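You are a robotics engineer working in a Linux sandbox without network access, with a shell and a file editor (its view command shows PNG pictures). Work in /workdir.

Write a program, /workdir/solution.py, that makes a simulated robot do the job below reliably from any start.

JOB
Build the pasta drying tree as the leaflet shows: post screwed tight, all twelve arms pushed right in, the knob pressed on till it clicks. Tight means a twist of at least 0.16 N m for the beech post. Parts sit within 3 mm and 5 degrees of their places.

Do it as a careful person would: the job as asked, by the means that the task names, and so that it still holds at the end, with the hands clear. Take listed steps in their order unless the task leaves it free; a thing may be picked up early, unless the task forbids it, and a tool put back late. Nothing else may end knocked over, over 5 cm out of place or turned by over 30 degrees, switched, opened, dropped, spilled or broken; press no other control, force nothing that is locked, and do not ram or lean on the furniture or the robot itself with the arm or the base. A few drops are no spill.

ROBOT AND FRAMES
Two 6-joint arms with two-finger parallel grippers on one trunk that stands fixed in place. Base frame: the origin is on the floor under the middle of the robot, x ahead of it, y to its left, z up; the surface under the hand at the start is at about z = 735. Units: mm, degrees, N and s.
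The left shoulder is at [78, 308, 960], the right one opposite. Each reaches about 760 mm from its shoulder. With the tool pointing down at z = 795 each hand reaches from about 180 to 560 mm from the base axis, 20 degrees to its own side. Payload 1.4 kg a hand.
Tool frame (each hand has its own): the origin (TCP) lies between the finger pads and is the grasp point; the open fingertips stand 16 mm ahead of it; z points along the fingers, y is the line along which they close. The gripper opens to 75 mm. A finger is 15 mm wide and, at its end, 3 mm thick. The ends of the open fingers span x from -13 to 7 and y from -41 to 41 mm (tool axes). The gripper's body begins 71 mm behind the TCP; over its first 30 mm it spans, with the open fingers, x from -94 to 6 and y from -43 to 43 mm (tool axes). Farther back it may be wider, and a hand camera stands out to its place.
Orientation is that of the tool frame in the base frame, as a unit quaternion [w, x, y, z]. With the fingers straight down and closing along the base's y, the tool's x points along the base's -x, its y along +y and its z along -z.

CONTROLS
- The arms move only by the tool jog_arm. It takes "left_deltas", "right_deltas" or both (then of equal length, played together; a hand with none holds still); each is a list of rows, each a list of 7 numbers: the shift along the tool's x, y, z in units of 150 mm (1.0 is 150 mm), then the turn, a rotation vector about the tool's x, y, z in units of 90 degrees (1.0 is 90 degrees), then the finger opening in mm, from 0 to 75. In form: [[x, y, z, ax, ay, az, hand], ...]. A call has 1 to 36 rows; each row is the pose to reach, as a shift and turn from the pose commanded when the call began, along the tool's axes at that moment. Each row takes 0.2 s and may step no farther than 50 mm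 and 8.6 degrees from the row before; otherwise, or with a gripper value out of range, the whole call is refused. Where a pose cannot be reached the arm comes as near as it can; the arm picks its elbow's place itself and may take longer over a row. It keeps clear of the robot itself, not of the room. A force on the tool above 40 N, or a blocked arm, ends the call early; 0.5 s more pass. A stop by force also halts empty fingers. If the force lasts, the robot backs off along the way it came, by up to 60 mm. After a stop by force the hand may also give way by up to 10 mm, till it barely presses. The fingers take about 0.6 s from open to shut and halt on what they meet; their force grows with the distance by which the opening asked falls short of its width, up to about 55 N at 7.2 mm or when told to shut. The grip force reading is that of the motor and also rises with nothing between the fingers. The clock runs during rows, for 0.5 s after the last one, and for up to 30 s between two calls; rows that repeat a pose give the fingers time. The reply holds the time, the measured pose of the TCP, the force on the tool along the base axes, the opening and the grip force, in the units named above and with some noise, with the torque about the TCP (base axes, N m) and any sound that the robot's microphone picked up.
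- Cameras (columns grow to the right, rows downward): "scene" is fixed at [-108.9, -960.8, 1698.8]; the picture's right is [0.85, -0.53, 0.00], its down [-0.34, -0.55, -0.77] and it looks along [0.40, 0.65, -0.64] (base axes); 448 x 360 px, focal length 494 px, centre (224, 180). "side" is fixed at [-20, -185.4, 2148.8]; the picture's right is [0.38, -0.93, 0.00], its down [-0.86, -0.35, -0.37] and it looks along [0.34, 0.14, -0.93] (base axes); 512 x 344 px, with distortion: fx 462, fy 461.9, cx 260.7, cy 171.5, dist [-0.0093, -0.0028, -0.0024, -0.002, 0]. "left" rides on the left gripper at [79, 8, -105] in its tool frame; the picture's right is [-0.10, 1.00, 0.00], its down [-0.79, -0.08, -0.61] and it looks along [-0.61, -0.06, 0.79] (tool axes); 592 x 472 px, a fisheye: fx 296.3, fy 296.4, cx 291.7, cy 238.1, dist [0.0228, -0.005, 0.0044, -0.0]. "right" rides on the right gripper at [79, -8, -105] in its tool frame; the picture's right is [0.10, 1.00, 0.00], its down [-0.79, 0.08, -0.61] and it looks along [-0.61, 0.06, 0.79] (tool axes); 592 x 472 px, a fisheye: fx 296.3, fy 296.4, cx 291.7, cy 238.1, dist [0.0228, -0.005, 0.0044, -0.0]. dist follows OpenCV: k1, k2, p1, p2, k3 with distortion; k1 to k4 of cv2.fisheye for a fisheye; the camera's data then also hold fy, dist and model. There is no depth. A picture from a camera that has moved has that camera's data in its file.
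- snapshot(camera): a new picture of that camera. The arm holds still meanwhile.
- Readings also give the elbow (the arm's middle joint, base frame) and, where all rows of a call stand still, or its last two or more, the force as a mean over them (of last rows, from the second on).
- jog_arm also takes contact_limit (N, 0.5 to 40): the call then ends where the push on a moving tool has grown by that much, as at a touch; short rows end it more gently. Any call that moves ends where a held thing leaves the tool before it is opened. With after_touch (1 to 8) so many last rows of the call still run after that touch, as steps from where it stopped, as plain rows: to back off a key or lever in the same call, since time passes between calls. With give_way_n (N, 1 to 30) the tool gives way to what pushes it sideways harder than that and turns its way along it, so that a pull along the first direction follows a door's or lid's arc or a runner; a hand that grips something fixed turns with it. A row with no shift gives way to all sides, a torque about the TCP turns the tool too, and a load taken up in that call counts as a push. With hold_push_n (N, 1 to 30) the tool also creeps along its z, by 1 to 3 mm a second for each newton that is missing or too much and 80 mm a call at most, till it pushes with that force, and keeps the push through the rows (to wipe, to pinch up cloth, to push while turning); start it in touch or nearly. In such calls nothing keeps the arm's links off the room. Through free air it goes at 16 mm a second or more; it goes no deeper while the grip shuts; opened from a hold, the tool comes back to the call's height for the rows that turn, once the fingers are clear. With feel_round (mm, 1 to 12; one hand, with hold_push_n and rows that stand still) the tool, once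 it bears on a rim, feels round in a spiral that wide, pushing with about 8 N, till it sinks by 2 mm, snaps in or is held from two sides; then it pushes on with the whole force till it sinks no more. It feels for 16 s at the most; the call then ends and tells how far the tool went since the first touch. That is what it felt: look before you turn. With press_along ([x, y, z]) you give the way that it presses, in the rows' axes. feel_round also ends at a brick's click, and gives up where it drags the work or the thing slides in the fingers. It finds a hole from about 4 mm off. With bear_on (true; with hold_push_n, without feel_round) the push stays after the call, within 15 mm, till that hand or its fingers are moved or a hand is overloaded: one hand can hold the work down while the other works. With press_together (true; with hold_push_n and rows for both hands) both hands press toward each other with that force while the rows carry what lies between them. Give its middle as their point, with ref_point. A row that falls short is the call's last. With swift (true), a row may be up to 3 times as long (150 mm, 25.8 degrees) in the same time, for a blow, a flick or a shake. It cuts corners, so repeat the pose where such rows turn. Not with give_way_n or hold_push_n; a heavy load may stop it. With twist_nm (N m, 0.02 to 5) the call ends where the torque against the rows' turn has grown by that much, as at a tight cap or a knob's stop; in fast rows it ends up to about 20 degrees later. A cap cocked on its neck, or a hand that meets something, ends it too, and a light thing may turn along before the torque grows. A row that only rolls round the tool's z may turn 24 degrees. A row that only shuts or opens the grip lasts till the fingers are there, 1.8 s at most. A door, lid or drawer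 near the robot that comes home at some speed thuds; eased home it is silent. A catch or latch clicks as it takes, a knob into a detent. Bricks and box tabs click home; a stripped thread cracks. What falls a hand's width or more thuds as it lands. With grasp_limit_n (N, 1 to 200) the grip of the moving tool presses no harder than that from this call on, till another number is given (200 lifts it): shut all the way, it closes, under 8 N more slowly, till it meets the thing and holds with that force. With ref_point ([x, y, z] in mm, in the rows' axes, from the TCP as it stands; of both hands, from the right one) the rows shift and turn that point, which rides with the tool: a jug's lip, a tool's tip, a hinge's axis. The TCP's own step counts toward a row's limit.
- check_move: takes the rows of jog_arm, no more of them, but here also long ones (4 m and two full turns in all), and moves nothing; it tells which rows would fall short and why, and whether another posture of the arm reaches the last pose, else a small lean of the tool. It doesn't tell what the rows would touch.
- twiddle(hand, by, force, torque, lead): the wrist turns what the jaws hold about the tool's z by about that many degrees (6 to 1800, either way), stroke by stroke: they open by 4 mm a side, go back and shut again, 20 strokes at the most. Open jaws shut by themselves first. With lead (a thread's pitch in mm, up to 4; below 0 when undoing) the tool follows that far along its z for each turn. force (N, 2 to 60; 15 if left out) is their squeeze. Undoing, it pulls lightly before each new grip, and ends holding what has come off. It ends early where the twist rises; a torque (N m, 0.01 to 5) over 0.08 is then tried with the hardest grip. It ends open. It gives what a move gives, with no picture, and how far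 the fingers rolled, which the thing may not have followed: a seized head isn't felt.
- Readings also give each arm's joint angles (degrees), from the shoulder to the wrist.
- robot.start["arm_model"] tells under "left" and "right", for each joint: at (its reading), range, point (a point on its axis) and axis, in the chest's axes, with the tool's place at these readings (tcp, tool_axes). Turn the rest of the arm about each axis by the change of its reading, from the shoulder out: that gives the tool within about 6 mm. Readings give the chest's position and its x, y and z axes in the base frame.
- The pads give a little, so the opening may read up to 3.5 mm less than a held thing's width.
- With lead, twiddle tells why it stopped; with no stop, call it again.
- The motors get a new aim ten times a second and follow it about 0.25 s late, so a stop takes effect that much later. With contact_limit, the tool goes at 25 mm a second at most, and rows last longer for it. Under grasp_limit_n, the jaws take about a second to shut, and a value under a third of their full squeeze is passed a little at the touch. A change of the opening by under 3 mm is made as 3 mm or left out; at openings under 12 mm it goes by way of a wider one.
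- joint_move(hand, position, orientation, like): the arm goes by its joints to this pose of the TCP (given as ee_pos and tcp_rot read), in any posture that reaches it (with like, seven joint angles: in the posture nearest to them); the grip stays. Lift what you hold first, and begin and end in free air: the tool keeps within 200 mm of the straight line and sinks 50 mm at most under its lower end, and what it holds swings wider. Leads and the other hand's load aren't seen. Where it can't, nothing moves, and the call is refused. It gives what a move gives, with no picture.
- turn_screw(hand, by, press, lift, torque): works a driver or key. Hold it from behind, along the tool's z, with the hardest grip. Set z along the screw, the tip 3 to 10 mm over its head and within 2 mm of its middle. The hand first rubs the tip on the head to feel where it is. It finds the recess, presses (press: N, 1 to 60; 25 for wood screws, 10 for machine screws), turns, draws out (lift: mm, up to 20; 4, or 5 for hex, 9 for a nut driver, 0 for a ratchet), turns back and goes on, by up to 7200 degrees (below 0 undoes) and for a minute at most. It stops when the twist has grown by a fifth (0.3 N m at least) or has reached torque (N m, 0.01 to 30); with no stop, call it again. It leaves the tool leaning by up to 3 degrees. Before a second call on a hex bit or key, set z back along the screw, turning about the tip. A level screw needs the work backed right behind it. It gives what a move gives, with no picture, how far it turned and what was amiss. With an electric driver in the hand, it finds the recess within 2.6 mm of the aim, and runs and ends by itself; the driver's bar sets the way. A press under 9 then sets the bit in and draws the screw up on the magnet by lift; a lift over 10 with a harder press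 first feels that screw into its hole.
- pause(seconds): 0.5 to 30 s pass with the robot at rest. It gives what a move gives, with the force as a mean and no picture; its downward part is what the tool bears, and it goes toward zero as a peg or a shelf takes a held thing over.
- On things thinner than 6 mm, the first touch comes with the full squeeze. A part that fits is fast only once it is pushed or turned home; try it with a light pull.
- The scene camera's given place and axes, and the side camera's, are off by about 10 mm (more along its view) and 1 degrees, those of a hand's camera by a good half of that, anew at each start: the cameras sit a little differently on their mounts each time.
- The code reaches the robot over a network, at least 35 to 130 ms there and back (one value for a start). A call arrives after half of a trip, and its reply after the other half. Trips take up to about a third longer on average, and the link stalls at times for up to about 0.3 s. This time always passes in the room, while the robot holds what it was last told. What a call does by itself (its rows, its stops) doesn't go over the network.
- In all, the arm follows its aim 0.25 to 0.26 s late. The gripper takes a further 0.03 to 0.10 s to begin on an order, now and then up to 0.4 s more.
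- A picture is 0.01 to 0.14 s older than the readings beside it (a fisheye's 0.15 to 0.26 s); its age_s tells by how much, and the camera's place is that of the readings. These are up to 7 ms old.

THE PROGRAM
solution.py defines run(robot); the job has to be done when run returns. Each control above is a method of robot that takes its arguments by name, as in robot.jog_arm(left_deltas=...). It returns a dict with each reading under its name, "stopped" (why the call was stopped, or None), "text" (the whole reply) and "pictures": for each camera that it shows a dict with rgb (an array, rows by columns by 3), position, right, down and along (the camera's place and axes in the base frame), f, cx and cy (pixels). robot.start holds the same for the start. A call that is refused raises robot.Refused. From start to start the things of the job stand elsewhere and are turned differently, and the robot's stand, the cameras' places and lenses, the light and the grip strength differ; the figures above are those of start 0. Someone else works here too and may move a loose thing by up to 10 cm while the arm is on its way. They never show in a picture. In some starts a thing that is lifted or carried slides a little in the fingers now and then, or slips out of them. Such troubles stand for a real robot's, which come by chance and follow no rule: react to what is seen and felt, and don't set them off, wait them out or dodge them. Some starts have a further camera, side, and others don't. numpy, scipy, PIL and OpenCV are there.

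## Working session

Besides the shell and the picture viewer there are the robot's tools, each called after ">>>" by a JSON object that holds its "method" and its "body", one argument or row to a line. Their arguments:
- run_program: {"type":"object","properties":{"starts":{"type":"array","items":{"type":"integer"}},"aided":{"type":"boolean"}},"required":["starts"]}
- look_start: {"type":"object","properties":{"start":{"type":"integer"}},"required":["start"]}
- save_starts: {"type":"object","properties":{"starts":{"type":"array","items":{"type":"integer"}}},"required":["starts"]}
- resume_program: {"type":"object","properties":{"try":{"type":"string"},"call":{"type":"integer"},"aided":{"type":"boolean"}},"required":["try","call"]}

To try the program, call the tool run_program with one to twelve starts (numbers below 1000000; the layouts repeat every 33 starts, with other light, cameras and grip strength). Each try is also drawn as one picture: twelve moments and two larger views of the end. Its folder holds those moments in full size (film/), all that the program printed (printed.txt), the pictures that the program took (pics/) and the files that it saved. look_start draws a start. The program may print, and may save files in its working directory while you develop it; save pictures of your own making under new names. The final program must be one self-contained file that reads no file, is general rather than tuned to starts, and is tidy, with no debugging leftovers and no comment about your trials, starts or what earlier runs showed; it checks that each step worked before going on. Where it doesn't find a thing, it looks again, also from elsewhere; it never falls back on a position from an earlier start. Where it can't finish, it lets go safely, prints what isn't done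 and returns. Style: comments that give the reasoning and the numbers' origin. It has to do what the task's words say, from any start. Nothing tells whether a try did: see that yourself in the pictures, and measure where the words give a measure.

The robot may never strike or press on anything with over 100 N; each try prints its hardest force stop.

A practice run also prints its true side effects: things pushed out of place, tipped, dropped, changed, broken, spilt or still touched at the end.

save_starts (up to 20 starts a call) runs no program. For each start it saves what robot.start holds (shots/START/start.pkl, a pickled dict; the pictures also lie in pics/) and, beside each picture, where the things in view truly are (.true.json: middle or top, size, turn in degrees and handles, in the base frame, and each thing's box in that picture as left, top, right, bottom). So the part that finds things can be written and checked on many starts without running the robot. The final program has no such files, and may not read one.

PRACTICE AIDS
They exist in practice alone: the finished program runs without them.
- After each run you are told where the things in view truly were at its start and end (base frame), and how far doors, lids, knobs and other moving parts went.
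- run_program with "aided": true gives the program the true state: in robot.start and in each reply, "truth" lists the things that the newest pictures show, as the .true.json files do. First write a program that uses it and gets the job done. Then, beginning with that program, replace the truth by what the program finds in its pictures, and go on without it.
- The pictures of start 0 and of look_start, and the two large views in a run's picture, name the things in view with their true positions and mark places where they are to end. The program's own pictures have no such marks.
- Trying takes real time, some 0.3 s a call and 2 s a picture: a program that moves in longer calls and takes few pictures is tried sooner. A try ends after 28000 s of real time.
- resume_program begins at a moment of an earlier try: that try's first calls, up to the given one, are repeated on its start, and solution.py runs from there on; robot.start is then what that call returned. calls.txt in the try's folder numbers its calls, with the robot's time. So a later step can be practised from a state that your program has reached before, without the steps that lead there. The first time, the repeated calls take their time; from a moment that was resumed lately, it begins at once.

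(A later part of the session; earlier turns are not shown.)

```bash
cd /workdir && for s in 0 3 6 9 11 14; do echo == $s; grep -E "twist|veins|facing|holes|hole slide" runs/015_start$s/dbg.txt | sed -E 's/ +/ /g' | awk '/twist/{printf "%s T%s", $1, $NF; next} /veins/{printf " v(%s %s %s)\n",$3,$4,$6; next} {print "   " $0}' | tail -22 | cut -c1-120; done
```

```text
== 0
[122] T0.54] v(-52.0 0.48 0.16)
   [124] holes 1.22 [1.22]
   [124] hole slide 0.0
   [124] facing -20.39 144.61 0.47
[125] T0.25] v(-42.0 0.55 -0.1)
   [127] holes 1.5 [1.5]
   [127] hole slide 0.0
   [127] facing -65.5 99.5 0.38
[128] T0.24] v(-44.0 0.55 0.01)
   [130] holes 1.78 [1.78]
   [130] hole slide 0.0
   [130] facing 67.23 52.23 0.4
[131] T0.28] v(-40.0 0.62 0.05)
   [133] holes 1.96 [1.96]
   [133] hole slide 0.0
   [133] facing 25.13 10.13 0.36
[134] T0.48] v(-6.0 0.91 0.19)
   [136] holes 1.48 [1.48]
   [136] hole slide 0.0
   [136] facing 17.54 2.54 0.35
   [178] holes 5.87 [5.87]
   [178] hole slide 0.0
== 3
   [138] holes 0.0 [0.]
   [138] hole slide 0.0
    raise Mishap("the post's holes were not found")
   <run_path>.Mishap: the post's holes were not found
   [153] holes 9.59 [9.59]
   [153] hole slide 0.0
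   [158] holes 0.0 [0.]
   [158] hole slide 0.0
    raise Mishap("the post's holes were not found")
   <run_path>.Mishap: the post's holes were not found
   [173] holes 7.94 [7.94]
   [173] hole slide 0.0
   [178] holes 0.0 [0.]
   [178] hole slide 0.0
    raise Mishap("the post's holes were not found")
   <run_path>.Mishap: the post's holes were not found
   [193] holes 8.33 [8.33]
   [193] hole slide 0.0
   [198] holes 0.0 [0.]
   [198] hole slide 0.0
    raise Mishap("the post's holes were not found")
   <run_path>.Mishap: the post's holes were not found
== 6
[61] T0.03] v(-2.0 0.94 0.94)
[64] T0.07] v(0.0 0.94 1.0)
[67] T0.02] v(0.0 0.96 1.0)
[70] T0.02] v(0.0 0.99 1.0)
[73] T] v(0.0 0.97 1.0)
[76] T0.03] v(0.0 0.97 1.0)
[79] T0.02] v(0.0 0.97 1.0)
[82] T] v(0.0 0.97 1.0)
[85] T0.54] v(-6.0 0.86 0.22)
[88] T0.14] v(-52.0 0.56 0.31)
[91] T0.26] v(-48.0 0.51 0.33)
   [93] holes 2.0 [2.]
   [93] hole slide 0.0
   [93] facing 46.06 31.06 0.44
[94] T0.25] v(-28.0 0.61 0.21)
   [96] holes 2.0 [2.]
   [96] hole slide 0.0
   [96] facing 17.49 2.49 0.44
   [140] holes 4.1 [4.1]
   [140] hole slide 0.0
   [167] holes 4.5 [4.5]
   [167] hole slide 0.0
== 9
   [12] holes 9.74 [9.74 1.01]
[107] T-0.02] v(-10.0 0.85 -0.13)
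[110] T0.06] v(2.0 0.92 1.0)
[113] T0.05] v(0.0 0.95 1.0)
[116] T0.02] v(0.0 0.97 1.0)
[119] T0.08] v(2.0 0.94 0.98)
[122] T0.06] v(0.0 0.95 1.0)
[125] T0.06] v(0.0 0.98 1.0)
[128] T0.06] v(0.0 0.96 1.0)
[131] T0.34] v(-6.0 0.88 0.25)
[134] T0.34] v(-60.0 0.43 0.08)
[137] T0.39] v(-66.0 0.45 0.02)
   [139] holes 1.35 [1.35]
   [139] hole slide -4.0
   [139] facing 24.19 9.19 0.6
== 11
[61] T0.01] v(0.0 0.97 1.0)
[64] T] v(0.0 0.98 1.0)
[67] T0.06] v(0.0 0.98 1.0)
[70] T0.07] v(0.0 0.97 1.0)
[73] T0.06] v(0.0 0.98 1.0)
[76] T0.06] v(0.0 0.98 1.0)
[79] T0.05] v(0.0 0.98 1.0)
[82] T0.01] v(0.0 0.96 1.0)
[85] T0.53] v(-4.0 0.93 0.64)
[88] T0.21] v(-38.0 0.63 0.02)
[91] T0.22] v(-44.0 0.61 -0.13)
   [93] holes 2.0 [2.]
   [93] hole slide 0.0
   [93] facing -82.8 82.2 0.4
[94] T0.25] v(-38.0 0.67 0.05)
   [96] holes 1.92 [1.92]
   [96] hole slide 0.0
   [96] facing 57.58 42.58 0.35
[97] T0.41] v(-50.0 0.66 0.18)
   [99] holes 1.99 [1.99]
   [99] hole slide 0.0
   [99] facing 7.42 -7.58 0.45
== 14
[102] T0.05] v(0.0 0.97 1.0)
[105] T0.06] v(0.0 0.93 1.0)
[108] T0.08] v(0.0 0.93 1.0)
[111] T0.06] v(-2.0 0.79 0.93)
[114] T0.35] v(-2.0 0.73 0.94)
[117] T0.25] v(-38.0 0.2 0.66)
[120] T0.32] v(-40.0 0.2 0.81)
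   [122] holes 0.61 [0.61]
   [122] hole slide 0.0
   [122] facing -15.86 149.14 0.36
[123] T0.14] v(0.0 0.24 1.0)
   [125] holes 0.97 [0.97]
   [125] hole slide -4.0
   [125] facing -61.91 103.09 0.35
[126] T] v(6.0 0.25 0.72)
   [128] holes 1.0 [1.]
   [128] hole slide 0.0
   [128] facing 67.76 52.76 0.35
[129] T0.37] v(0.0 0.47 1.0)
   [131] holes 0.37 [0.37]
   [131] hole slide 0.0
   [131] facing 19.58 4.58 0.35
```

```bash
cd /workdir && grep -l "slipped\|left the tool\|leaves the" runs/*/dbg.txt runs/*/printed.txt 2>/dev/null | head -20; grep -h -o '"stopped": "[^"]*"' runs/*/calls.jsonl | sed -E 's/[0-9.]+/N/g' | sort | uniq -c | sort -rn | head; grep -h -o '"heard": [^,]*,' runs/*/calls.jsonl | sort | uniq -c | sort -rn | head; W=200 ./lg.sh 015_start14 36 42 | head -30
```

```text
runs/008_start6/dbg.txt
runs/013_start14/dbg.txt
runs/013_start9/dbg.txt
runs/015_start14/dbg.txt
runs/015_start9/dbg.txt
runs/013_start14/printed.txt
runs/013_start9/printed.txt
runs/015_start14/printed.txt
runs/015_start9/printed.txt
      8 "stopped": "stopped in row N (right hand): the force on the tool passed its limit at N N (the readings are from after the stop); the commanded pose is now the measured one"
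      4 "stopped": "stopped in row N (right hand): the held thing left the tool; the commanded pose is now the measured one"
      2 "stopped": "stopped in row N (left hand): the held thing left the tool; the commanded pose is now the measured one"
      1 "stopped": "stopped in row N (right hand): the arm was blocked; the commanded pose is now the measured one"
      2 "heard": "thud",
      2 "heard": "snap",
[36] play r rows=2 t=59.1 at [260.1 -440.7 1040.9] lag [0.3 0.7 1.4 0.1 -0.2 -0.3] F [0.9 -0.3 -0.6] w 48.1 
[37] play l rows=12 t=62.1 at [312.1 143.4 814.4] lag [-0.3 -1.4 0.8 -0.4 0. -0.1] F [-1.9 0.6 1.8] w 62.1 
[38] see l post n=110 share=0.95 m=2 res=0.26 [-1.45 1.03 -0.07 0.33 0.25 0.05 0.06]
[38] see l foot n=48 share=1.00 m=1 res=0.15 [-0.32 -0.35 -0.11 -0.13 0.12 0.01 0.]
[38] see l dowel n=40 share=0.95 m=7 res=0.14 [-0.07 -1.1 -1.18 -0.12 -0.17 0.21 0.19]
[38] see l dowel n=36 share=0.83 m=3 res=0.16 [-0.1 -0.36 -0.24 -0.02 -0.26 0.08 -0.06]
[38] see l dowel n=28 share=0.89 m=14 res=0.21 [0.58 0.2 0.47 0.05 -0.05 -0.05 -0.41]
[38] see l dowel n=29 share=0.93 m=24 res=0.26 [0.72 0.24 0.58 0.06 -0.06 -0.07 -0.54]
[38] see l dowel n=38 share=0.74 m=26 res=0.29 [0.72 0.21 0.59 0.05 0.01 -0.07 -0.58]
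[38] see l dowel n=43 share=0.84 m=34 res=0.26 [0.75 0.15 0. 0.01 -0.1 -0.07 -0.69]
[39] play l rows=7 t=64.3 at [304.9 123.8 759.9] lag [-0.2 -2.1 0.2 -0.3 0.2 0.1] F [-0.2 0.4 2.4] w 62.1 
[40] play l rows=2 t=65.7 at [305.1 122.8 759.8] lag [-0.4 -1.1 0.4 -0.3 0.1 0.1] F [1.7 -0.4 1.] w 43.2 {'grasp_limit_n': 200} 
[41] play l rows=5 t=67.3 at [305.2 123. 808.4] lag [0.2 0.1 0.1 -0. 0. 0.1] F [2.3 -0.4 -1.2] w 3.8 stopped in row 5 (left hand): the held thing left the tool; the commanded pose is now the measured 
[41] MISHAP line 1779, in fetch_post
[42] play l rows=13 t=70.5 at [258.1 443.3 1040.4] lag [-1.6 1.1 1.5 0.4 0.2 -0.3] F [1.6 1.1 0.8] w 0.0 
```

```bash
cd /workdir && W=190 ./lg.sh 015_start9 236 275 "fingers|knob" | grep -v "see . dowel.*share=\(1.00\|0.9\)" | head -90
```

```text
[236] play r rows=11 t=432.6 at [256.6 -436.6 1039.2] lag [-1.1 -0.1 0.9 -0.2 0.2 -0.6] F [-2.6 0.7 -1.5] w 28.8 
[237] play l rows=5 t=434.2 at [280.9 316.7 1051.7] lag [-1. -0.8 -1.1 0.2 0.1 0.] F [2.8 -0.2 1.4] w 74.6 
[237] play r rows=5 t=434.2 at [282.1 -318.9 1051.] lag [-1.6 -0.6 0.4 -0.3 0. -0.1] F [0.2 0.1 -0.4] w 75.0 
[240] play l rows=9 t=436.8 at [435.1 239.3 1044.3] lag [-0.4 -0.8 -0.8 0.2 -0.2 0.3] F [-4.1 0.9 -2.6] w 74.6 
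[240] play r rows=9 t=436.8 at [434. -241. 1043.] lag [2.1 1.2 0.1 -0.2 -0.4 -0.4] F [-3.5 0. -2.3] w 75.0 
[243] play l rows=10 t=439.5 at [339.7 141.4 1039.7] lag [0.3 -1.6 0.4 -0.2 -0.2 -0.5] F [2.5 -1.4 2.] w 74.6 
[243] play r rows=10 t=439.5 at [345.2 -139.4 1040.1] lag [-1.4 0.4 0.6 0. -0.5 0.7] F [1.9 1.6 1.1] w 75.0 
[246] play l rows=10 t=442.2 at [409. 356.7 1039.] lag [-0.4 -0. -0.9 -0.3 0.1 -0.1] F [-1.4 0.6 -0.2] w 74.6 
[246] play r rows=10 t=442.2 at [409.9 -359.4 1041.7] lag [-0.8 0.2 -0.9 0.1 0.2 0.3] F [-2.9 1.2 -1.5] w 75.0 
[248] foot 0.94 [405. -54. 0.]
[248] see l tree n=179 share=0.90 m=9 res=0.16 [3.41 0.13 -2.41 0.36 -0.48 -0.23 0.03]
[248] see r tree n=156 share=0.93 m=3 res=0.25 [0.76 2.07 -0.39 -0.08 -0.19 -0.07 0.06]
[248] see l tree n=110 share=0.94 m=2 res=0.17 [-0.57 0.61 -0.27 0.13 -0.14 -0.14 0.05]
[248] see r tree n=179 share=0.88 m=2 res=0.28 [-0.41 0.26 -1.15 0.04 0.05 0.04 0.]
[248] see l tree n=121 share=0.89 m=1 res=0.22 [-0.04 -1.11 0.89 -0.09 -0.12 -0.02 0.09]
[248] see r tree n=143 share=0.90 m=2 res=0.19 [1.02 1.06 0.19 0.09 -0.11 0.19 0.11]
[248] see l dowel n=54 share=0.67 m=11 res=0.22 [-0.47 -2.42 -1.83 0.58 -0.2 -0.88 -0.37]
[248] see l dowel n=26 share=0.52 m=4 res=0.22 [-0.3 1.69 -4.02 3.84 -0.48 -2.08 0.09]
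[248] see r dowel n=51 share=0.04 m=0 res=0.19 [-0.58 0.67 0.26 -0.4 0.21 -0.72 0.01]
[248] see r dowel n=46 share=0.24 m=2 res=0.12 [0.67 3.2 -0.69 0.06 0.07 0.63 -0.04]
[248] see r dowel n=14 share=0.00 m=0 res=0.00 [0. 0. 0. 0. 0. 0. 0.]
[248] see l dowel n=56 share=0.89 m=4 res=0.18 [0.51 1.35 -1.67 0.22 0.24 0.35 -0.14]
[248] see l dowel n=40 share=0.22 m=5 res=0.67 [-0.41 0.53 0.43 -1.8 -0.77 -3.4 0.03]
[248] see r dowel n=25 share=0.88 m=1 res=0.20 [-0.11 -0.86 -1.17 -0.09 -0.09 0.18 0.01]
[248] see r dowel n=51 share=0.02 m=0 res=0.04 [-0.63 0.79 0.3 -0.25 0.14 -0.4 0.]
[248] see r dowel n=28 share=0.04 m=0 res=0.01 [0.19 0.86 -0.01 0.01 0. 0.03 0.]
[248] see r dowel n=62 share=0.72 m=25 res=0.20 [4.7 -9.19 -6.74 3.25 -1.67 5.59 0.04]
[248] stray 0.83 [537. -219. 0.] 34 6.0
[248] CHECKPOINT fit_level2
[249] play l rows=9 t=450.9 at [422.2 92.9 955.3] lag [0.6 -1.3 -1.7 -0.3 0.2 0.1] F [-0.3 0.3 0.2] w 30.2 
[249] play r rows=9 t=450.9 at [480.7 -259.1 803.9] lag [-0.3 1.6 -1. 0.5 -0.2 -0.1] F [-1.3 -0.6 1.4] w 30.2 
[250] see l tree n=160 share=0.94 m=2 res=0.21 [0.07 1.1 0.11 0.14 -0.09 0.08 -0.03]
[251] see r dowel n=59 share=0.53 m=27 res=0.14 [-2.45 -0.34 -0.46 -1.94 -4.17 -1.23 -0.02]
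[251] see r tree n=143 share=0.78 m=6 res=0.45 [1.29 1.36 1.13 0.14 0.06 -0.11 0.12]
[252] play l rows=7 t=453.1 at [426.3 55.8 907.8] lag [0.7 -0.6 -1.8 0. -0.2 0.5] F [0. 0.6 1.2] w 30.2 
[252] play r rows=7 t=453.1 at [507.6 -239.9 752.5] lag [1.3 0.7 -0.3 -0.3 -0.2 -0.1] F [-2.9 -0.9 0.5] w 30.2 
[253] play l rows=2 t=454.3 at [426. 54.7 907.6] lag [1. 0.5 -1.5 0.1 -0.3 0.3] F [0.4 1.2 1.7] w 10.9 {'grasp_limit_n': 200} 
[253] play r rows=2 t=454.3 at [508.1 -239.4 752.3] lag [0.8 0.2 -0.1 -0.1 0. -0.1] F [-1.5 -0.3 0.5] w 10.4 {'grasp_limit_n': 200} 
[254] play r rows=4 t=455.6 at [508.4 -239.3 795.3] lag [0.4 0.1 1.9 -0.1 0.1 -0.2] F [0.6 0.1 -1.5] w 10.4 
[255] TRUTH marbl[405,-53,752,65,0] dowel[422,25,905,-102,17] dowel[460,4,880,-134,2] dowel[481,-29,856,-163,3] dowel[330,-78,856,18,2] dowel[354,-114,880,50,2] dowel[534,-218,783,35,138] be
[255] see r dowel n=56 share=0.89 m=11 res=0.10 [-1.58 -0.78 1.23 1.02 -1.42 0.09 0.16]
[256] play r rows=10 t=458.5 at [365.5 -227.9 914.4] lag [0.3 2.6 1. 0.3 -0.2 -0.1] F [2. 0.6 0.2] w 10.4 
[257] TRUTH marbl[405,-53,752,65,0] dowel[422,25,905,-102,17] dowel[460,4,880,-134,2] dowel[481,-29,856,-163,3] dowel[330,-78,856,18,2] dowel[354,-114,880,50,2] dowel[375,-195,902,78,152] be
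[257] see r tree n=98 share=0.96 m=6 res=0.18 [0.98 2.78 2.1 0.25 -0.27 0.31 -0.06]
[257] see r dowel n=56 share=0.87 m=1 res=0.12 [-0.16 -0.55 0.26 -0.06 0.01 -0.04 0.1]
[257] tip right [5.65 -2.22 49.73]
[258] play r rows=5 t=460.1 at [372.1 -191. 919.] lag [1.1 1.2 0.3 -0.1 -0.1 -0.2] F [-2.3 -1.1 -0.7] w 10.4 
[259] TRUTH marbl[405,-53,752,65,0] dowel[422,25,905,-102,17] dowel[460,4,880,-134,2] dowel[481,-29,856,-163,3] dowel[330,-78,856,18,2] dowel[354,-114,880,50,2] dowel[382,-157,908,79,152] be
[259] see r tree n=111 share=0.95 m=3 res=0.22 [0.52 -0.62 -1.18 -0.2 -0.03 -0.01 0.]
[259] see r dowel n=56 share=0.70 m=0 res=0.11 [-0.05 -0.11 -0.02 -0.07 0.01 -0. 0.06]
[259] tip right [-2.35 -1.1 10.8]
[260] play r rows=3 t=461.4 at [374.6 -183.8 918.7] lag [1.2 0.9 0.1 -0.2 -0.1 -0.4] F [-2.5 -0.3 -0.7] w 10.4 
[260] CHECKPOINT lined2
[261] play l rows=2 t=462.4 at [425.8 53.8 912.] lag [-0.1 -5.9 2.5 -1.3 0. -0.6] F [-2.8 2.5 -3.1] w 10.8 
[262] play r rows=5 t=463.9 at [375.4 -178.7 918.4] lag [2.9 5.8 2.7 1.4 -0.7 0.6] F [-0.3 -1.8 -0.6] w 10.4 
[263] play r rows=21 t=468.7 at [379.2 -166.2 922.] lag [2.8 2. 3. 0.6 -0.6 0.1] F [-2.2 -0.9 -4.6] w 10.4 
[264] play l rows=3 t=469.9 at [425.3 53.7 911.6] lag [1.5 0.9 0.3 0.1 -0.1 0.3] F [-0.8 0.9 -0.2] w 10.8 
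[264] play r rows=3 t=469.9 at [379.1 -163.5 918.6] lag [0.3 0.8 -0.6 0. 0.1 -0.2] F [-2.6 -2.3 1.7] w 10.4 
[264] depths [19.19 17.15]
[265] play l rows=5 t=471.4 at [425.1 51. 913.] lag [-4.7 -27. 12.4 -7.3 0.5 -3.6] F [-0.3 9.5 -1.5] w 10.8 
[265] play r rows=5 t=471.4 at [379.3 -160.8 920.2] lag [10.7 28.1 14.7 7.1 -3.4 3.9] F [-5.8 -11. -3.] w 10.4 
[265] depths [21.96 19.82]
[266] play l rows=3 t=472.6 at [424.8 52.1 911.6] lag [0.8 -4.2 2.9 -1.2 -0.1 -0.4] F [2.3 0.6 0.9] w 10.8 
[266] play r rows=3 t=472.6 at [378.3 -162.1 917.8] lag [3.6 5.9 3.5 1.5 -0.8 0.7] F [1.9 -2.1 2.5] w 10.4 
[267] play l rows=4 t=473.9 at [428.9 50.5 911.9] lag [-1. -10.6 4. -2.9 0. -1.8] F [0.9 4.2 -0.2] w 10.8 
[267] play r rows=4 t=473.9 at [374.1 -160.9 918.1] lag [4.2 11.2 6.1 2.6 -1.2 1.1] F [-2. -5.5 0.5] w 10.4 
[268] play l rows=5 t=475.5 at [427.7 49.4 912.9] lag [-6.6 -27.4 11.8 -7.1 0.8 -3.7] F [2.3 10.5 -2.1] w 10.8 
[268] play r rows=5 t=475.5 at [374.3 -159. 919.9] lag [11.1 26. 16.1 6.8 -3.4 3.9] F [-4. -7.3 -4.2] w 10.4 
[268] depths [21.08 22.25]
[269] play l rows=3 t=476.7 at [427.9 51.3 912.2] lag [-0.2 -5.8 2.2 -1.5 -0.1 -0.6] F [0.5 1.1 0.7] w 10.8 
[269] play r rows=3 t=476.7 at [373.8 -160.8 918.5] lag [2. 4.4 2.9 1.2 -0.5 0.6] F [2.1 -1.3 0.8] w 10.4 
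[270] play l rows=9 t=479.2 at [424. 85.3 961.1] lag [0.6 1. -0.2 0. 0.2 0.] F [-3.8 0.4 -2.4] w 28.8 
[270] play r rows=9 t=479.2 at [354. -188.3 966.6] lag [-0.2 -0.2 1.2 -0. -0.1 0.3] F [1.7 1. -0.9] w 28.5 
[271] TRUTH marbl[405,-53,752,64,0] dowel[424,24,905,-104,17] dowel[461,4,880,-135,2] dowel[481,-30,856,-164,3] dowel[329,-77,856,17,2] dowel[353,-113,880,50,2] dowel[386,-130,905,76,150] be
[271] see l tree n=161 share=0.91 m=10 res=0.21 [0.96 0.26 3.19 -0.12 -0.08 0.64 0.02]
[271] see l dowel n=62 share=0.86 m=5 res=0.19 [2.25 2.15 1.84 -2.59 0.67 0.41 0.13]
[271] left in [0.9084924292297564, 0.8582089552238805] [-1.4 -0.24 -17.76]
[272] see r tree n=126 share=0.93 m=4 res=0.24 [2.21 -1. -0.66 -0.09 -0.11 0.53 0.02]
[272] see r dowel n=59 share=0.72 m=2 res=0.15 [0.96 -1.16 -0.28 2. -0.49 -0.2 0.04]
[272] left in [0.929839391377853, 0.7226107226107226] [-0.21 0.48 -18.52]
[272] level done [404.94 -53.15 759.46] 16.92
[272] CHECKPOINT fit_level3
[273] play l rows=13 t=482.7 at [449.2 268.3 812.7] lag [0.5 0.8 -1.4 0.1 -0.2 0.4] F [-0.4 -0.7 1.5] w 28.8 
[273] play r rows=13 t=482.7 at [402.3 -381.7 810.9] lag [0.7 -1.2 0.2 -0.1 0. -0.7] F [-0.1 -1.1 1.2] w 28.5 
```

```bash
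cd /workdir && cat sub.py && cat > /tmp/fix1.py <<'E'
import sys; sys.path.insert(0,'/workdir')
from sub import sub
# rack end bars
sub(2,'''RACK_RAILS = [Solid(None, np.array([x, -112, -7]), np.array([x, 112, -7]), 7) for x in (-50, 50)]
''','''RACK_RAILS = ([Solid(None, np.array([x, -112, -7]), np.array([x, 112, -7]), 7) for x in (-50, 50)]
              + [Solid(None, np.array([-50, y, -20]), np.array([50, y, -20]), 6) for y in (-105, 105)])
''')
sub(2,'''def turn_between(before, after):
    """The angle by which one pattern of veins is turned against another."""
    match = np.fft.irfft((np.fft.rfft(before).conj() * np.fft.rfft(after)).sum(0))
    dbg("veins", wrap(2.0 * match.argmax()), match.max() / np.sqrt((before ** 2).sum() * (after ** 2).sum()), np.sort(match)[-12] / match.max(), match[0] / match.max())  #D
    return wrap(2.0 * match.argmax())
''','''def has_turned(before, after):
    """Whether two patterns of veins differ by more than a turn of 12 degrees; alike, they match by 0.7 or more."""
    match = max((before * np.roll(after, step, 1)).sum() for step in range(-6, 7))
    dbg("veins", match / (norm(before.ravel()) * norm(after.ravel())))  #D
    return match < 0.6 * norm(before.ravel()) * norm(after.ravel())
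''')
sub(4,'''        """Fits what a hand holds. It can slide between the pads, so a poor fit is tried more widely."""
        thing, = self.held(view.arm)
        for slide in (0, 5, 12):
            self.loosen(thing, [slide, 0, slide, 0, slide, 0], view.arm.tool()[:3, :3])
            fit = self.see(view, thing, 0.6)
            if fit is None or fit >= 0.6:
                break
''','''        """Fits what a hand holds; False if it does not fit."""
''') if 0 else None
sub(4,'''    def see_held(self, view):
        """Fits what a hand holds. It can slide between the pads, so a poor fit is tried more widely."""
        thing, = self.held(view.arm)
        for slide in (0, 5, 12):
            self.loosen(thing, [slide, 0, slide, 0, slide, 0], view.arm.tool()[:3, :3])
            fit = self.see(view, thing, 0.6)
            if fit is None or fit >= 0.6:
                break
''','''    def see_held(self, view, thing):
        """Fits a held thing. It can slide between the pads, but only a good fit is believed for that."""
        before = self.P.copy()
        for slide, least in ((0, 0.6), (4, 0.7), (12, 0.8)):
            self.loosen(thing, [slide, 0, slide, 0, slide, 0], thing.holder.tool()[:3, :3])
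            fit = self.see(view, thing, least, doubt=False)
            if (fit or 0) >= least:
                return True
            self.P = before.copy()
        return False
''')
sub(4,'''            self.see_held(self.picture(arm))''','''            self.see_held(self.picture(arm), *self.held(arm))''')
sub(4,'''        order = np.argsort(cost)[:300:3]
        roll''','''        order = np.argsort(cost)[np.unique(np.geomspace(1, np.isfinite(cost).sum() + 1, 170).astype(int) - 1)]
        roll''')
sub(5,'''DOWEL_GRASPS = rod_grasps([0], (104, 95), (33, 27), (4, 12), [180])''','''DOWEL_GRASPS = rod_grasps([0], (104, 95), (33, 27), (7, 12), [180])''')
sub(5,'''        guesses = guess_dowel(views, self.solids(frames=True))
        if self.tight and self.level < len(HOLE_Z):
            guesses += [self.tree.pose @ in_hole(self.level, half, depth) for half in (0, 1) for depth in (10, HOLE_DEPTH)
                        if not any(d.pose is not None and d.fast and norm(place(
                            inv(self.tree.pose @ in_hole(self.level, half, depth)) @ d.world())) < 20 for d in self.dowels)]
        found = self.adopt(dowel, guesses, views, [4, 4, 4, 3, 3, 3])
        dowel.fast = found and place(dowel.pose)[2] > TABLE + HOLE_Z[0]
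        return found
''','''        known = self.solids(frames=True)

        def is_new(pose):
            return min(to_segment(middle(pose), s.a, s.b) for s in known) > DOWEL_R + 2

        holes = [self.tree.pose @ in_hole(self.level, half, depth) for half in (0, 1)
                 for depth in (6, 12, HOLE_DEPTH) if self.tight]
        dowel.fast = self.adopt(dowel, list(filter(is_new, holes)), views, [1.5, 1.5, 1, 2, 2, 2])
        if dowel.fast or self.adopt(dowel, guess_dowel(views, known), views, [4, 4, 4, 3, 3, 3]) and is_new(dowel.pose):
            return True
        dowel.pose = None
        return False
''')
sub(5,'''class Job(Handler):
''','''def middle(pose):
    return carry(pose, DOWEL_L / 2 * Z)


class Job(Handler):
''')
sub(5,'''        last = tree.pose
''','''        last, tree.holes = tree.pose, tree.holes * bool(self.level)
''')
sub(5,'''        score += 10 * abs(grasps[:, :3, 1] @ unit(to - place(self.foot.pose)))
''','''        score += 10 * abs(grasps[:, :3, 1] @ unit(to - place(self.foot.pose)))
        score[abs(grasps[:, 2, 1]) > 0.2] = -np.inf     # the lower finger would meet the foot
''')
sub(5,'''        self.see_held(view)
        self.see(view, base)''','''        self.see_held(view, thing)
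        self.see(view, base)''')
sub(5,'''            fits = [fit or 0 for fit in self.look(helper, base, thing)[1]]
            if fits[0] < 0.5:
                raise Mishap(f"the {base.name} is not where it was")
            if fits[1] < 0.5:
                self.loosen(thing, [3, 0.5, 3, 0.5, 3, 0.5], arm.tool()[:3, :3])
            now = thing.world()
''','''            view, (fit,) = self.look(helper, base)
            if (fit or 0) < 0.5:
                raise Mishap(f"the {base.name} is not where it was")
            seen, now = self.see_held(view, thing), thing.world()
''')
sub(5,'''            if turn > 1 and fits[1] >= 0.5 and norm(off[:2]) < 1.5 and norm(off[3:]) < 1.5:
''','''            # The circling that follows finds some 3 mm, so each further look asks for less.
            if turn > 1 and (seen or turn > 3) and max(norm(off[:2]), norm(off[3:])) < 0.5 + turn / 2:
''')
old=open('/workdir/src/p5_post.py').read()
a=old.index("        self.travel({helper: self.viewpoint(helper, carry(tree.pose, 40 * Z)"); b=old.index("            self.screwed += angle")
sub(5,old[a:b],'''        self.travel({helper: self.viewpoint(helper, carry(tree.pose, 50 * Z), 145, partner=sweep)}, 75)
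        before, twist, signs = None, 0, 0
        for _ in range(28):
            tree.holes = []
            view, (fit,) = self.look(helper, tree)
            if (fit or 0) < 0.5:
                raise Mishap("the tree is not where it was")
            pattern, angle = veins(view, place(tree.pose)), span
            if before is not None and self.screwed > THREAD_TURN - 150:
                signs += int(has_turned(before, pattern)) + int(twist > 0.15)
            before, self.tight = pattern, self.tight or signs >= 3
            if self.tight:
                if not self.find_holes([view, self.picture(arm)]):
                    raise Mishap("the post's holes were not found")
                left = (self.facing() - FACING + 15) % 180 - 15
                dbg("facing", wrap(self.facing(), 180), left)  #D
                if left < 10:
                    self.withdraw(arm)
                    self.rest(*self.arms)
                    return
                angle = min(span, 7 + left / 0.55)      # the pads creep: the tree makes about half a stroke
            twist = self.stroke(arm, start, angle, self.homeward(angle / 10) - (not signs) * THREAD_PITCH * angle / 360 * Z)
''')
sub(5,'''"""Grips the post and turns it clockwise."""''','''"""Grips the post and turns it clockwise; returns the twist at the end."""''')
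sub(5,'''now), flat(3, 8))
''','''now), flat(3, 8))
        return arm.torque[2]
''')
sub(5,'''        """Turns the post till the foot has twice turned along, and on till the lowest holes face the hands.

        The foot's friction on the table, some 0.4 N m (12 N at about 50 mm, friction 0.7), is
        then the twist on the thread: well over the 0.16 N m asked. The other hand watches.
        """''','''        """Turns the post till the foot turns along, and on till the lowest holes face the hands.

        The foot's friction on the table, some 0.4 N m (12 N at about 50 mm, friction 0.7), is
        then the twist on the thread: well over the 0.16 N m asked. The other hand watches the
        foot. A stroke gives up to two signs, its twist and the foot's turn; three are asked for.
        """''')
old=open('/workdir/src/p6_arms.py').read()
a=old.index("    def choose_dowel"); b=old.index("    def sight")
sub(6,old[a:b],'''    def supply(self, arm):
        """The loose dowels that are left for a hand: those farthest to its side."""
        loose = [d for d in self.dowels if d.pose is not None and not d.holder and not d.fast]
        return sorted(loose, key=lambda d: -arm.side * middle(d.pose)[1])[:len(HOLE_Z) - self.level]

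    def choose_dowel(self, arm, own):
        """The dowel, its pose (origin at the end that goes in) and the grasp that suit a hand best."""
        best = (-np.inf, None)
        started = [d for d in self.dowels
                   if d.fast and d.pose is not None and not d.holder and norm(self.tip(arm, d)) < 25]
        for dowel in started or own:
            for pose in [dowel.pose] if started else [dowel.pose, dowel.pose @ END_FOR_END]:
                pose = along(pose[:3, 2], place(pose), self.mouth(arm)[:3, 0] if started else -Z)
                at = middle(pose)
                score = self.ease(arm, pose @ DOWEL_GRASPS, [dowel], dowel.width + SPARE, (0, HOVER))
                # Near the tree first, before its arms grow over them; strays before they are knocked about.
                score += (-np.arange(len(score)) - 12 * (np.arange(len(score)) % 2) - norm(at - self.spot) / 4
                          + 100 * (at[2] < TABLE + 12) - 60 * (arm.side * at[1] < 80))
                if score.max() > best[0]:
                    best = score.max(), (dowel, pose, DOWEL_GRASPS[score.argmax()])
        if not best[1] and (started or not own):
            raise Mishap("an arm in its hole is out of reach" if started else "an arm is missing")
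        return best[1]

    def relay(self, arm, own):
        """Lays a dowel in the open, where the robot's slab or the tree is not in the way of this hand."""
        own = sorted(own, key=lambda d: norm(middle(d.pose) - self.spot - 150 * arm.side * Y))
        dowel = own[self.random.integers(len(own)) if self.variety else 0]
        if self.held(self.other(arm)) and arm.side * middle(dowel.pose)[1] < 0:
            self.put_away(self.other(arm))
        dowel.pose = along(dowel.pose[:3, 2], place(dowel.pose), -Z)
        self.lay_down(dowel, rod_grasps([0], np.arange(30, 125, 15), (-15, 0, 15), [11], (0, 180)),
                      DOWEL_GRASPS[1:2], [arm])

    def fetch_dowels(self):
        """Gives each hand a dowel, held aslant near its outer end; both at once where they keep apart."""
        for _ in range(6):
            picks = {}
            for arm in [arm for arm in self.arms if not self.held(arm)]:
                own = [d for d in self.supply(arm) if all(d is not pick[0] for pick in picks.values())]
                picks[arm] = self.choose_dowel(arm, own)
                if not picks[arm]:
                    self.relay(arm, own)
                    break
            else:
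                alone = [arm for arm, (d, pose, _) in picks.items() if not d.fast and arm.side * middle(pose)[1] < 80]
                picks = {arm: picks[arm] for arm in alone[:1] or picks}
                for dowel, pose, _ in picks.values():
                    dowel.pose = pose
                self.take({arm: (dowel, grasp) for arm, (dowel, _, grasp) in picks.items()})
                self.lift([arm for arm, pick in picks.items() if not pick[0].fast])
                self.rest(*alone[:1])
            if all(map(self.held, self.arms)):
                return
        raise Mishap("no arm could be fetched")

''')
sub(6,'''            self.see_held(view)
''','''            self.see_held(view, *self.held(arm))
''')
old=open('/workdir/src/p6_arms.py').read()
a=old.index("    def press_home"); b=old.index("    def turn_tree")
sub(6,old[a:b],'''    def press_home(self):
        """Pushes both arms against the ends of their holes; False, and drawn back, if they do not end there.

        If the tree gives way, the sum of the depths still holds; what yields adds up to 8 mm to it.
        """
        for _ in range(3):
            seats = self.seats(self.arms, HOLE_DEPTH)
            self.bear(seats, [4, 9, 14, 14, 14])
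            depths = self.depths()
            self.bear(seats, [8, 3, 3])
            if depths.sum() > 2 * HOLE_DEPTH + 12:
                break
            if depths.sum() > 2 * HOLE_DEPTH and depths.min() > 12:
                return True
            self.play(self.feel(seats, 6, 3))
        for arm in self.arms:
            self.held(arm)[0].fast = False
        self.glide({arm: self.aim(arm, -40) for arm in self.arms})
        self.loosen(self.tree, flat(6, 3))
        return False

''')
old=open('/workdir/src/p6_arms.py').read()
a=old.index("        for tried in range(5):"); b=old.index("        for half, dowel in enumerate(dowels.values())")
sub(6,old[a:b],'''        for _ in range(5):
            outside = [arm for arm in self.arms if not dowels[arm].fast]
            if outside:
                self.line_up(outside)
                checkpoint(self, f"lined{self.level}")  #D
                self.enter(outside)
            if all(dowel.fast for dowel in dowels.values()) and self.press_home():
                break
            self.loosen(tree, flat(2, 1.5))
        else:
            raise Mishap("an arm does not go right in")
        if self.level + 1 < len(HOLE_Z):
            self.turn_tree()
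            if not self.press_home():
                raise Mishap("an arm came out as the tree was turned")
        for arm in self.arms:
            self.let_go(arm, np.ones(6))
        self.loosen(tree, flat(2, 1.5))
        self.withdraw(*self.arms)
        for arm, dowel in dowels.items():
            self.check_seated(arm, dowel)
''')
sub(6,'''    def fit_level(self):''','''    def check_seated(self, arm, dowel):
        """Looks at a dowel that was let go; its hole leaves it free to slide out and to droop."""
        view, (fit,) = self.look(arm, self.tree)
        self.put(dowel, backed(self.mouth(arm), HOLE_DEPTH), np.ones(6) / 2)
        self.loosen(dowel, [0, 0, 3, 2, 2, 0], dowel.pose[:3, :3])
        fits = [fit or 0, self.see(view, dowel, doubt=False) or 0]
        dbg("left in", fits, self.tip(arm, dowel))  #D
        if min(fits) < 0.45 or self.tip(arm, dowel)[2] > 6 - HOLE_DEPTH:
            raise Mishap("an arm did not stay in its hole")

    def fit_level(self):''')
sub(6,"if mishaps > 4: return  #D","if mishaps > 7: return  #D")
E
python3 /tmp/fix1.py && python3 - <<'E'
import sys; sys.path.insert(0,'/workdir')
from sub import sub
sub('/workdir/harness.py',"g['turn_between']=lambda *a:-job.last","g['has_turned']=lambda *a:True")
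sub('/workdir/harness.py',"job.last=angle; J.stroke(self,arm,start,angle,shift)","J.stroke(self,arm,start,angle*(.5 if self.tight else 1),shift); return .3")
sub('/workdir/harness.py',"where()[-1]=='fit_level'","where()[-1]=='check_seated'")
E
head -c 1500 runs/015_start0/calls.jsonl | tail -c 600; grep -m1 '"snapshot"' runs/015_start0/calls.jsonl | python3 -c "
import json,sys
r=json.loads(sys.stdin.read())['r']; t=r['truth']; t=t['things'] if isinstance(t,dict) else t; print(t[:3])"; rm -f /tmp/rp/x; ls /tmp/rp/state* | wc -l
```

```text
def sub(f,a,b,n=1):
    f='/workdir/src/'+{1:'p1_base',2:'p2_vision',3:'p3_motion',4:'p4_job',5:'p5_post',6:'p6_arms'}[f]+'.py' if isinstance(f,int) else f
    s=open(f).read(); assert s.count(a)==n,(f,a,s.count(a))
    open(f,'w').write(s.replace(a,b))
: [-0.4, -0.1, -0.2], "left_wrist_torque": [-0.04, 0.0, 0.0], "left_gripper_width": 75.0, "left_grasp_force": 0.0, "left_joint angles": [-23.5, 5.6, 0.0, 92.7, 81.6, 90.5, -23.2], "left_elbow": [102.0, 318.0, 1223.1], "right_ee_pos": [346.2, -190.1, 958.2], "right_tcp_rot": [0.001, -0.002, 1.0, 0.003], "right_force": [-1.0, 0.5, -0.4], "right_wrist_torque": [0.01, 0.0, 0.01], "right_gripper_width": 75.0, "right_grasp_force": 0.0, "right_joint angles": [18.3, 16.6, 0.0, 90.5, 72.8, 89.7, 18.1], "right_elbow": [149.9, -270.1, 1213.0], "chest position": [-0.0, -0.1, 960.0], "chest axes": [[1.0, 0[{'name': 'marble foot', 'centre': [317.0, -64.0, 752.0], 'size': [150.0, 150.0, 35.0], 'yaw': 160.0, 'tilt': 0, 'foot_top_z': [735.0, 770.0]}, {'name': 'dowel arm', 'centre': [607.0, 360.0, 757.0], 'size': [150.0, 12.0, 12.0], 'yaw': -27.0, 'tilt': 0, 'foot_top_z': [751.0, 763.0]}, {'name': 'dowel arm', 'centre': [590.0, 326.0, 757.0], 'size': [150.0, 12.0, 12.0], 'yaw': -27.0, 'tilt': 0, 'foot_top_z':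 [751.0, 763.0]}]
33
```

```bash
cd /workdir && python3 - <<'E'
import sys; sys.path.insert(0,'/workdir')
from sub import sub
sub('/workdir/harness.py',"job=state(g,s); perfect(g,job);","job=state(g,s); perfect(g,job); [setattr(r,'frame',g['RACK_RAILS']) for r in job.racks.values()];")
sub('/workdir/src/dev_head.py',"""res={np.median(abs(res[fits])) if fits.any() else 0:.2f}', change)""","""res={np.median(abs(res[fits])) if fits.any() else 0:.2f}', change, dbg_off(thing, change))""")
sub('/workdir/src/dev_head.py',"def dbg_play(","""def dbg_off(thing, change):
    name, mid = dict(dowel=('dowel arm', 75), post=('beech post', 125), tree=('beech post', 125), knob=('red top knob', 22.5), foot=('marble foot', 17.5)).get(thing.name, ('', 0))
    c = [np.array(t['centre']) for t in DBG.get('things', []) if t['name'] == name]
    if not c: return ''
    at = carry(nudged(thing.world(), change), mid * Z)
    return ('held ' if thing.holder else '') + 'off ' + str((at - min(c, key=lambda p: norm(p - at))).round(1))
def dbg_play(""")
sub('/workdir/src/dev_tail.py',"            line = ' '.join(","            DBG['things'] = th\n            line = ' '.join(")
E
time ./hs.sh
```

```text
3 route(-2, '') 565 pics 118 cpu 7.1
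4 route(-4, '') 443 pics 100 cpu 6.6
5 route(0, '') 456 pics 99 cpu 6.6
6 route(-4, '') 434 pics 98 cpu 6.9
7 route(-2, '') 520 pics 108 cpu 7.3
8 route(-6, '') 481 pics 103 cpu 6.8
9 route(-1, '') 417 pics 90 cpu 4.6
12 route(-8, '') 441 pics 97 cpu 6.6
18 route(-2, '') 417 pics 90 cpu 5.6
21 route(-4, '') 462 pics 100 cpu 7.9
25 route(-5, '') 440 pics 100 cpu 4.4
26 route(-1, '') 560 pics 118 cpu 6.7
30 route(-3, '') 467 pics 103 cpu 5.5
31 route(-1, '') 435 pics 97 cpu 4.5
times [427, 426, 447, 565, 443, 456, 434, 520, 481, 417, 436, 503, 441, 428, 559, 417, 418, 424, 417, 456, 422, 462, 436, 414, 436, 440, 560, 429, 485, 429, 467, 435, 450]
real	1m35.202s
user	2m50.828s
sys	0m6.117s
```

```bash
cd /workdir && python3 - <<'E'
import sys; sys.path.insert(0,'/workdir')
from sub import sub
sub(6,'''        for _ in range(6):
            picks = {}
''','''        for _ in range(7):
            if all(map(self.held, self.arms)):
                return
            picks = {}
''')
sub(6,'''                self.rest(*alone[:1])
            if all(map(self.held, self.arms)):
                return
''','''                self.rest(*alone[:1])
''')
E
./hs.sh 0 3 && python3 build.py && python3 -c "import ast;ast.parse(open('solution.py').read())"
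```

```text
3 route(-2, '') 565 pics 118 cpu 7.8
times [427, 565]
```

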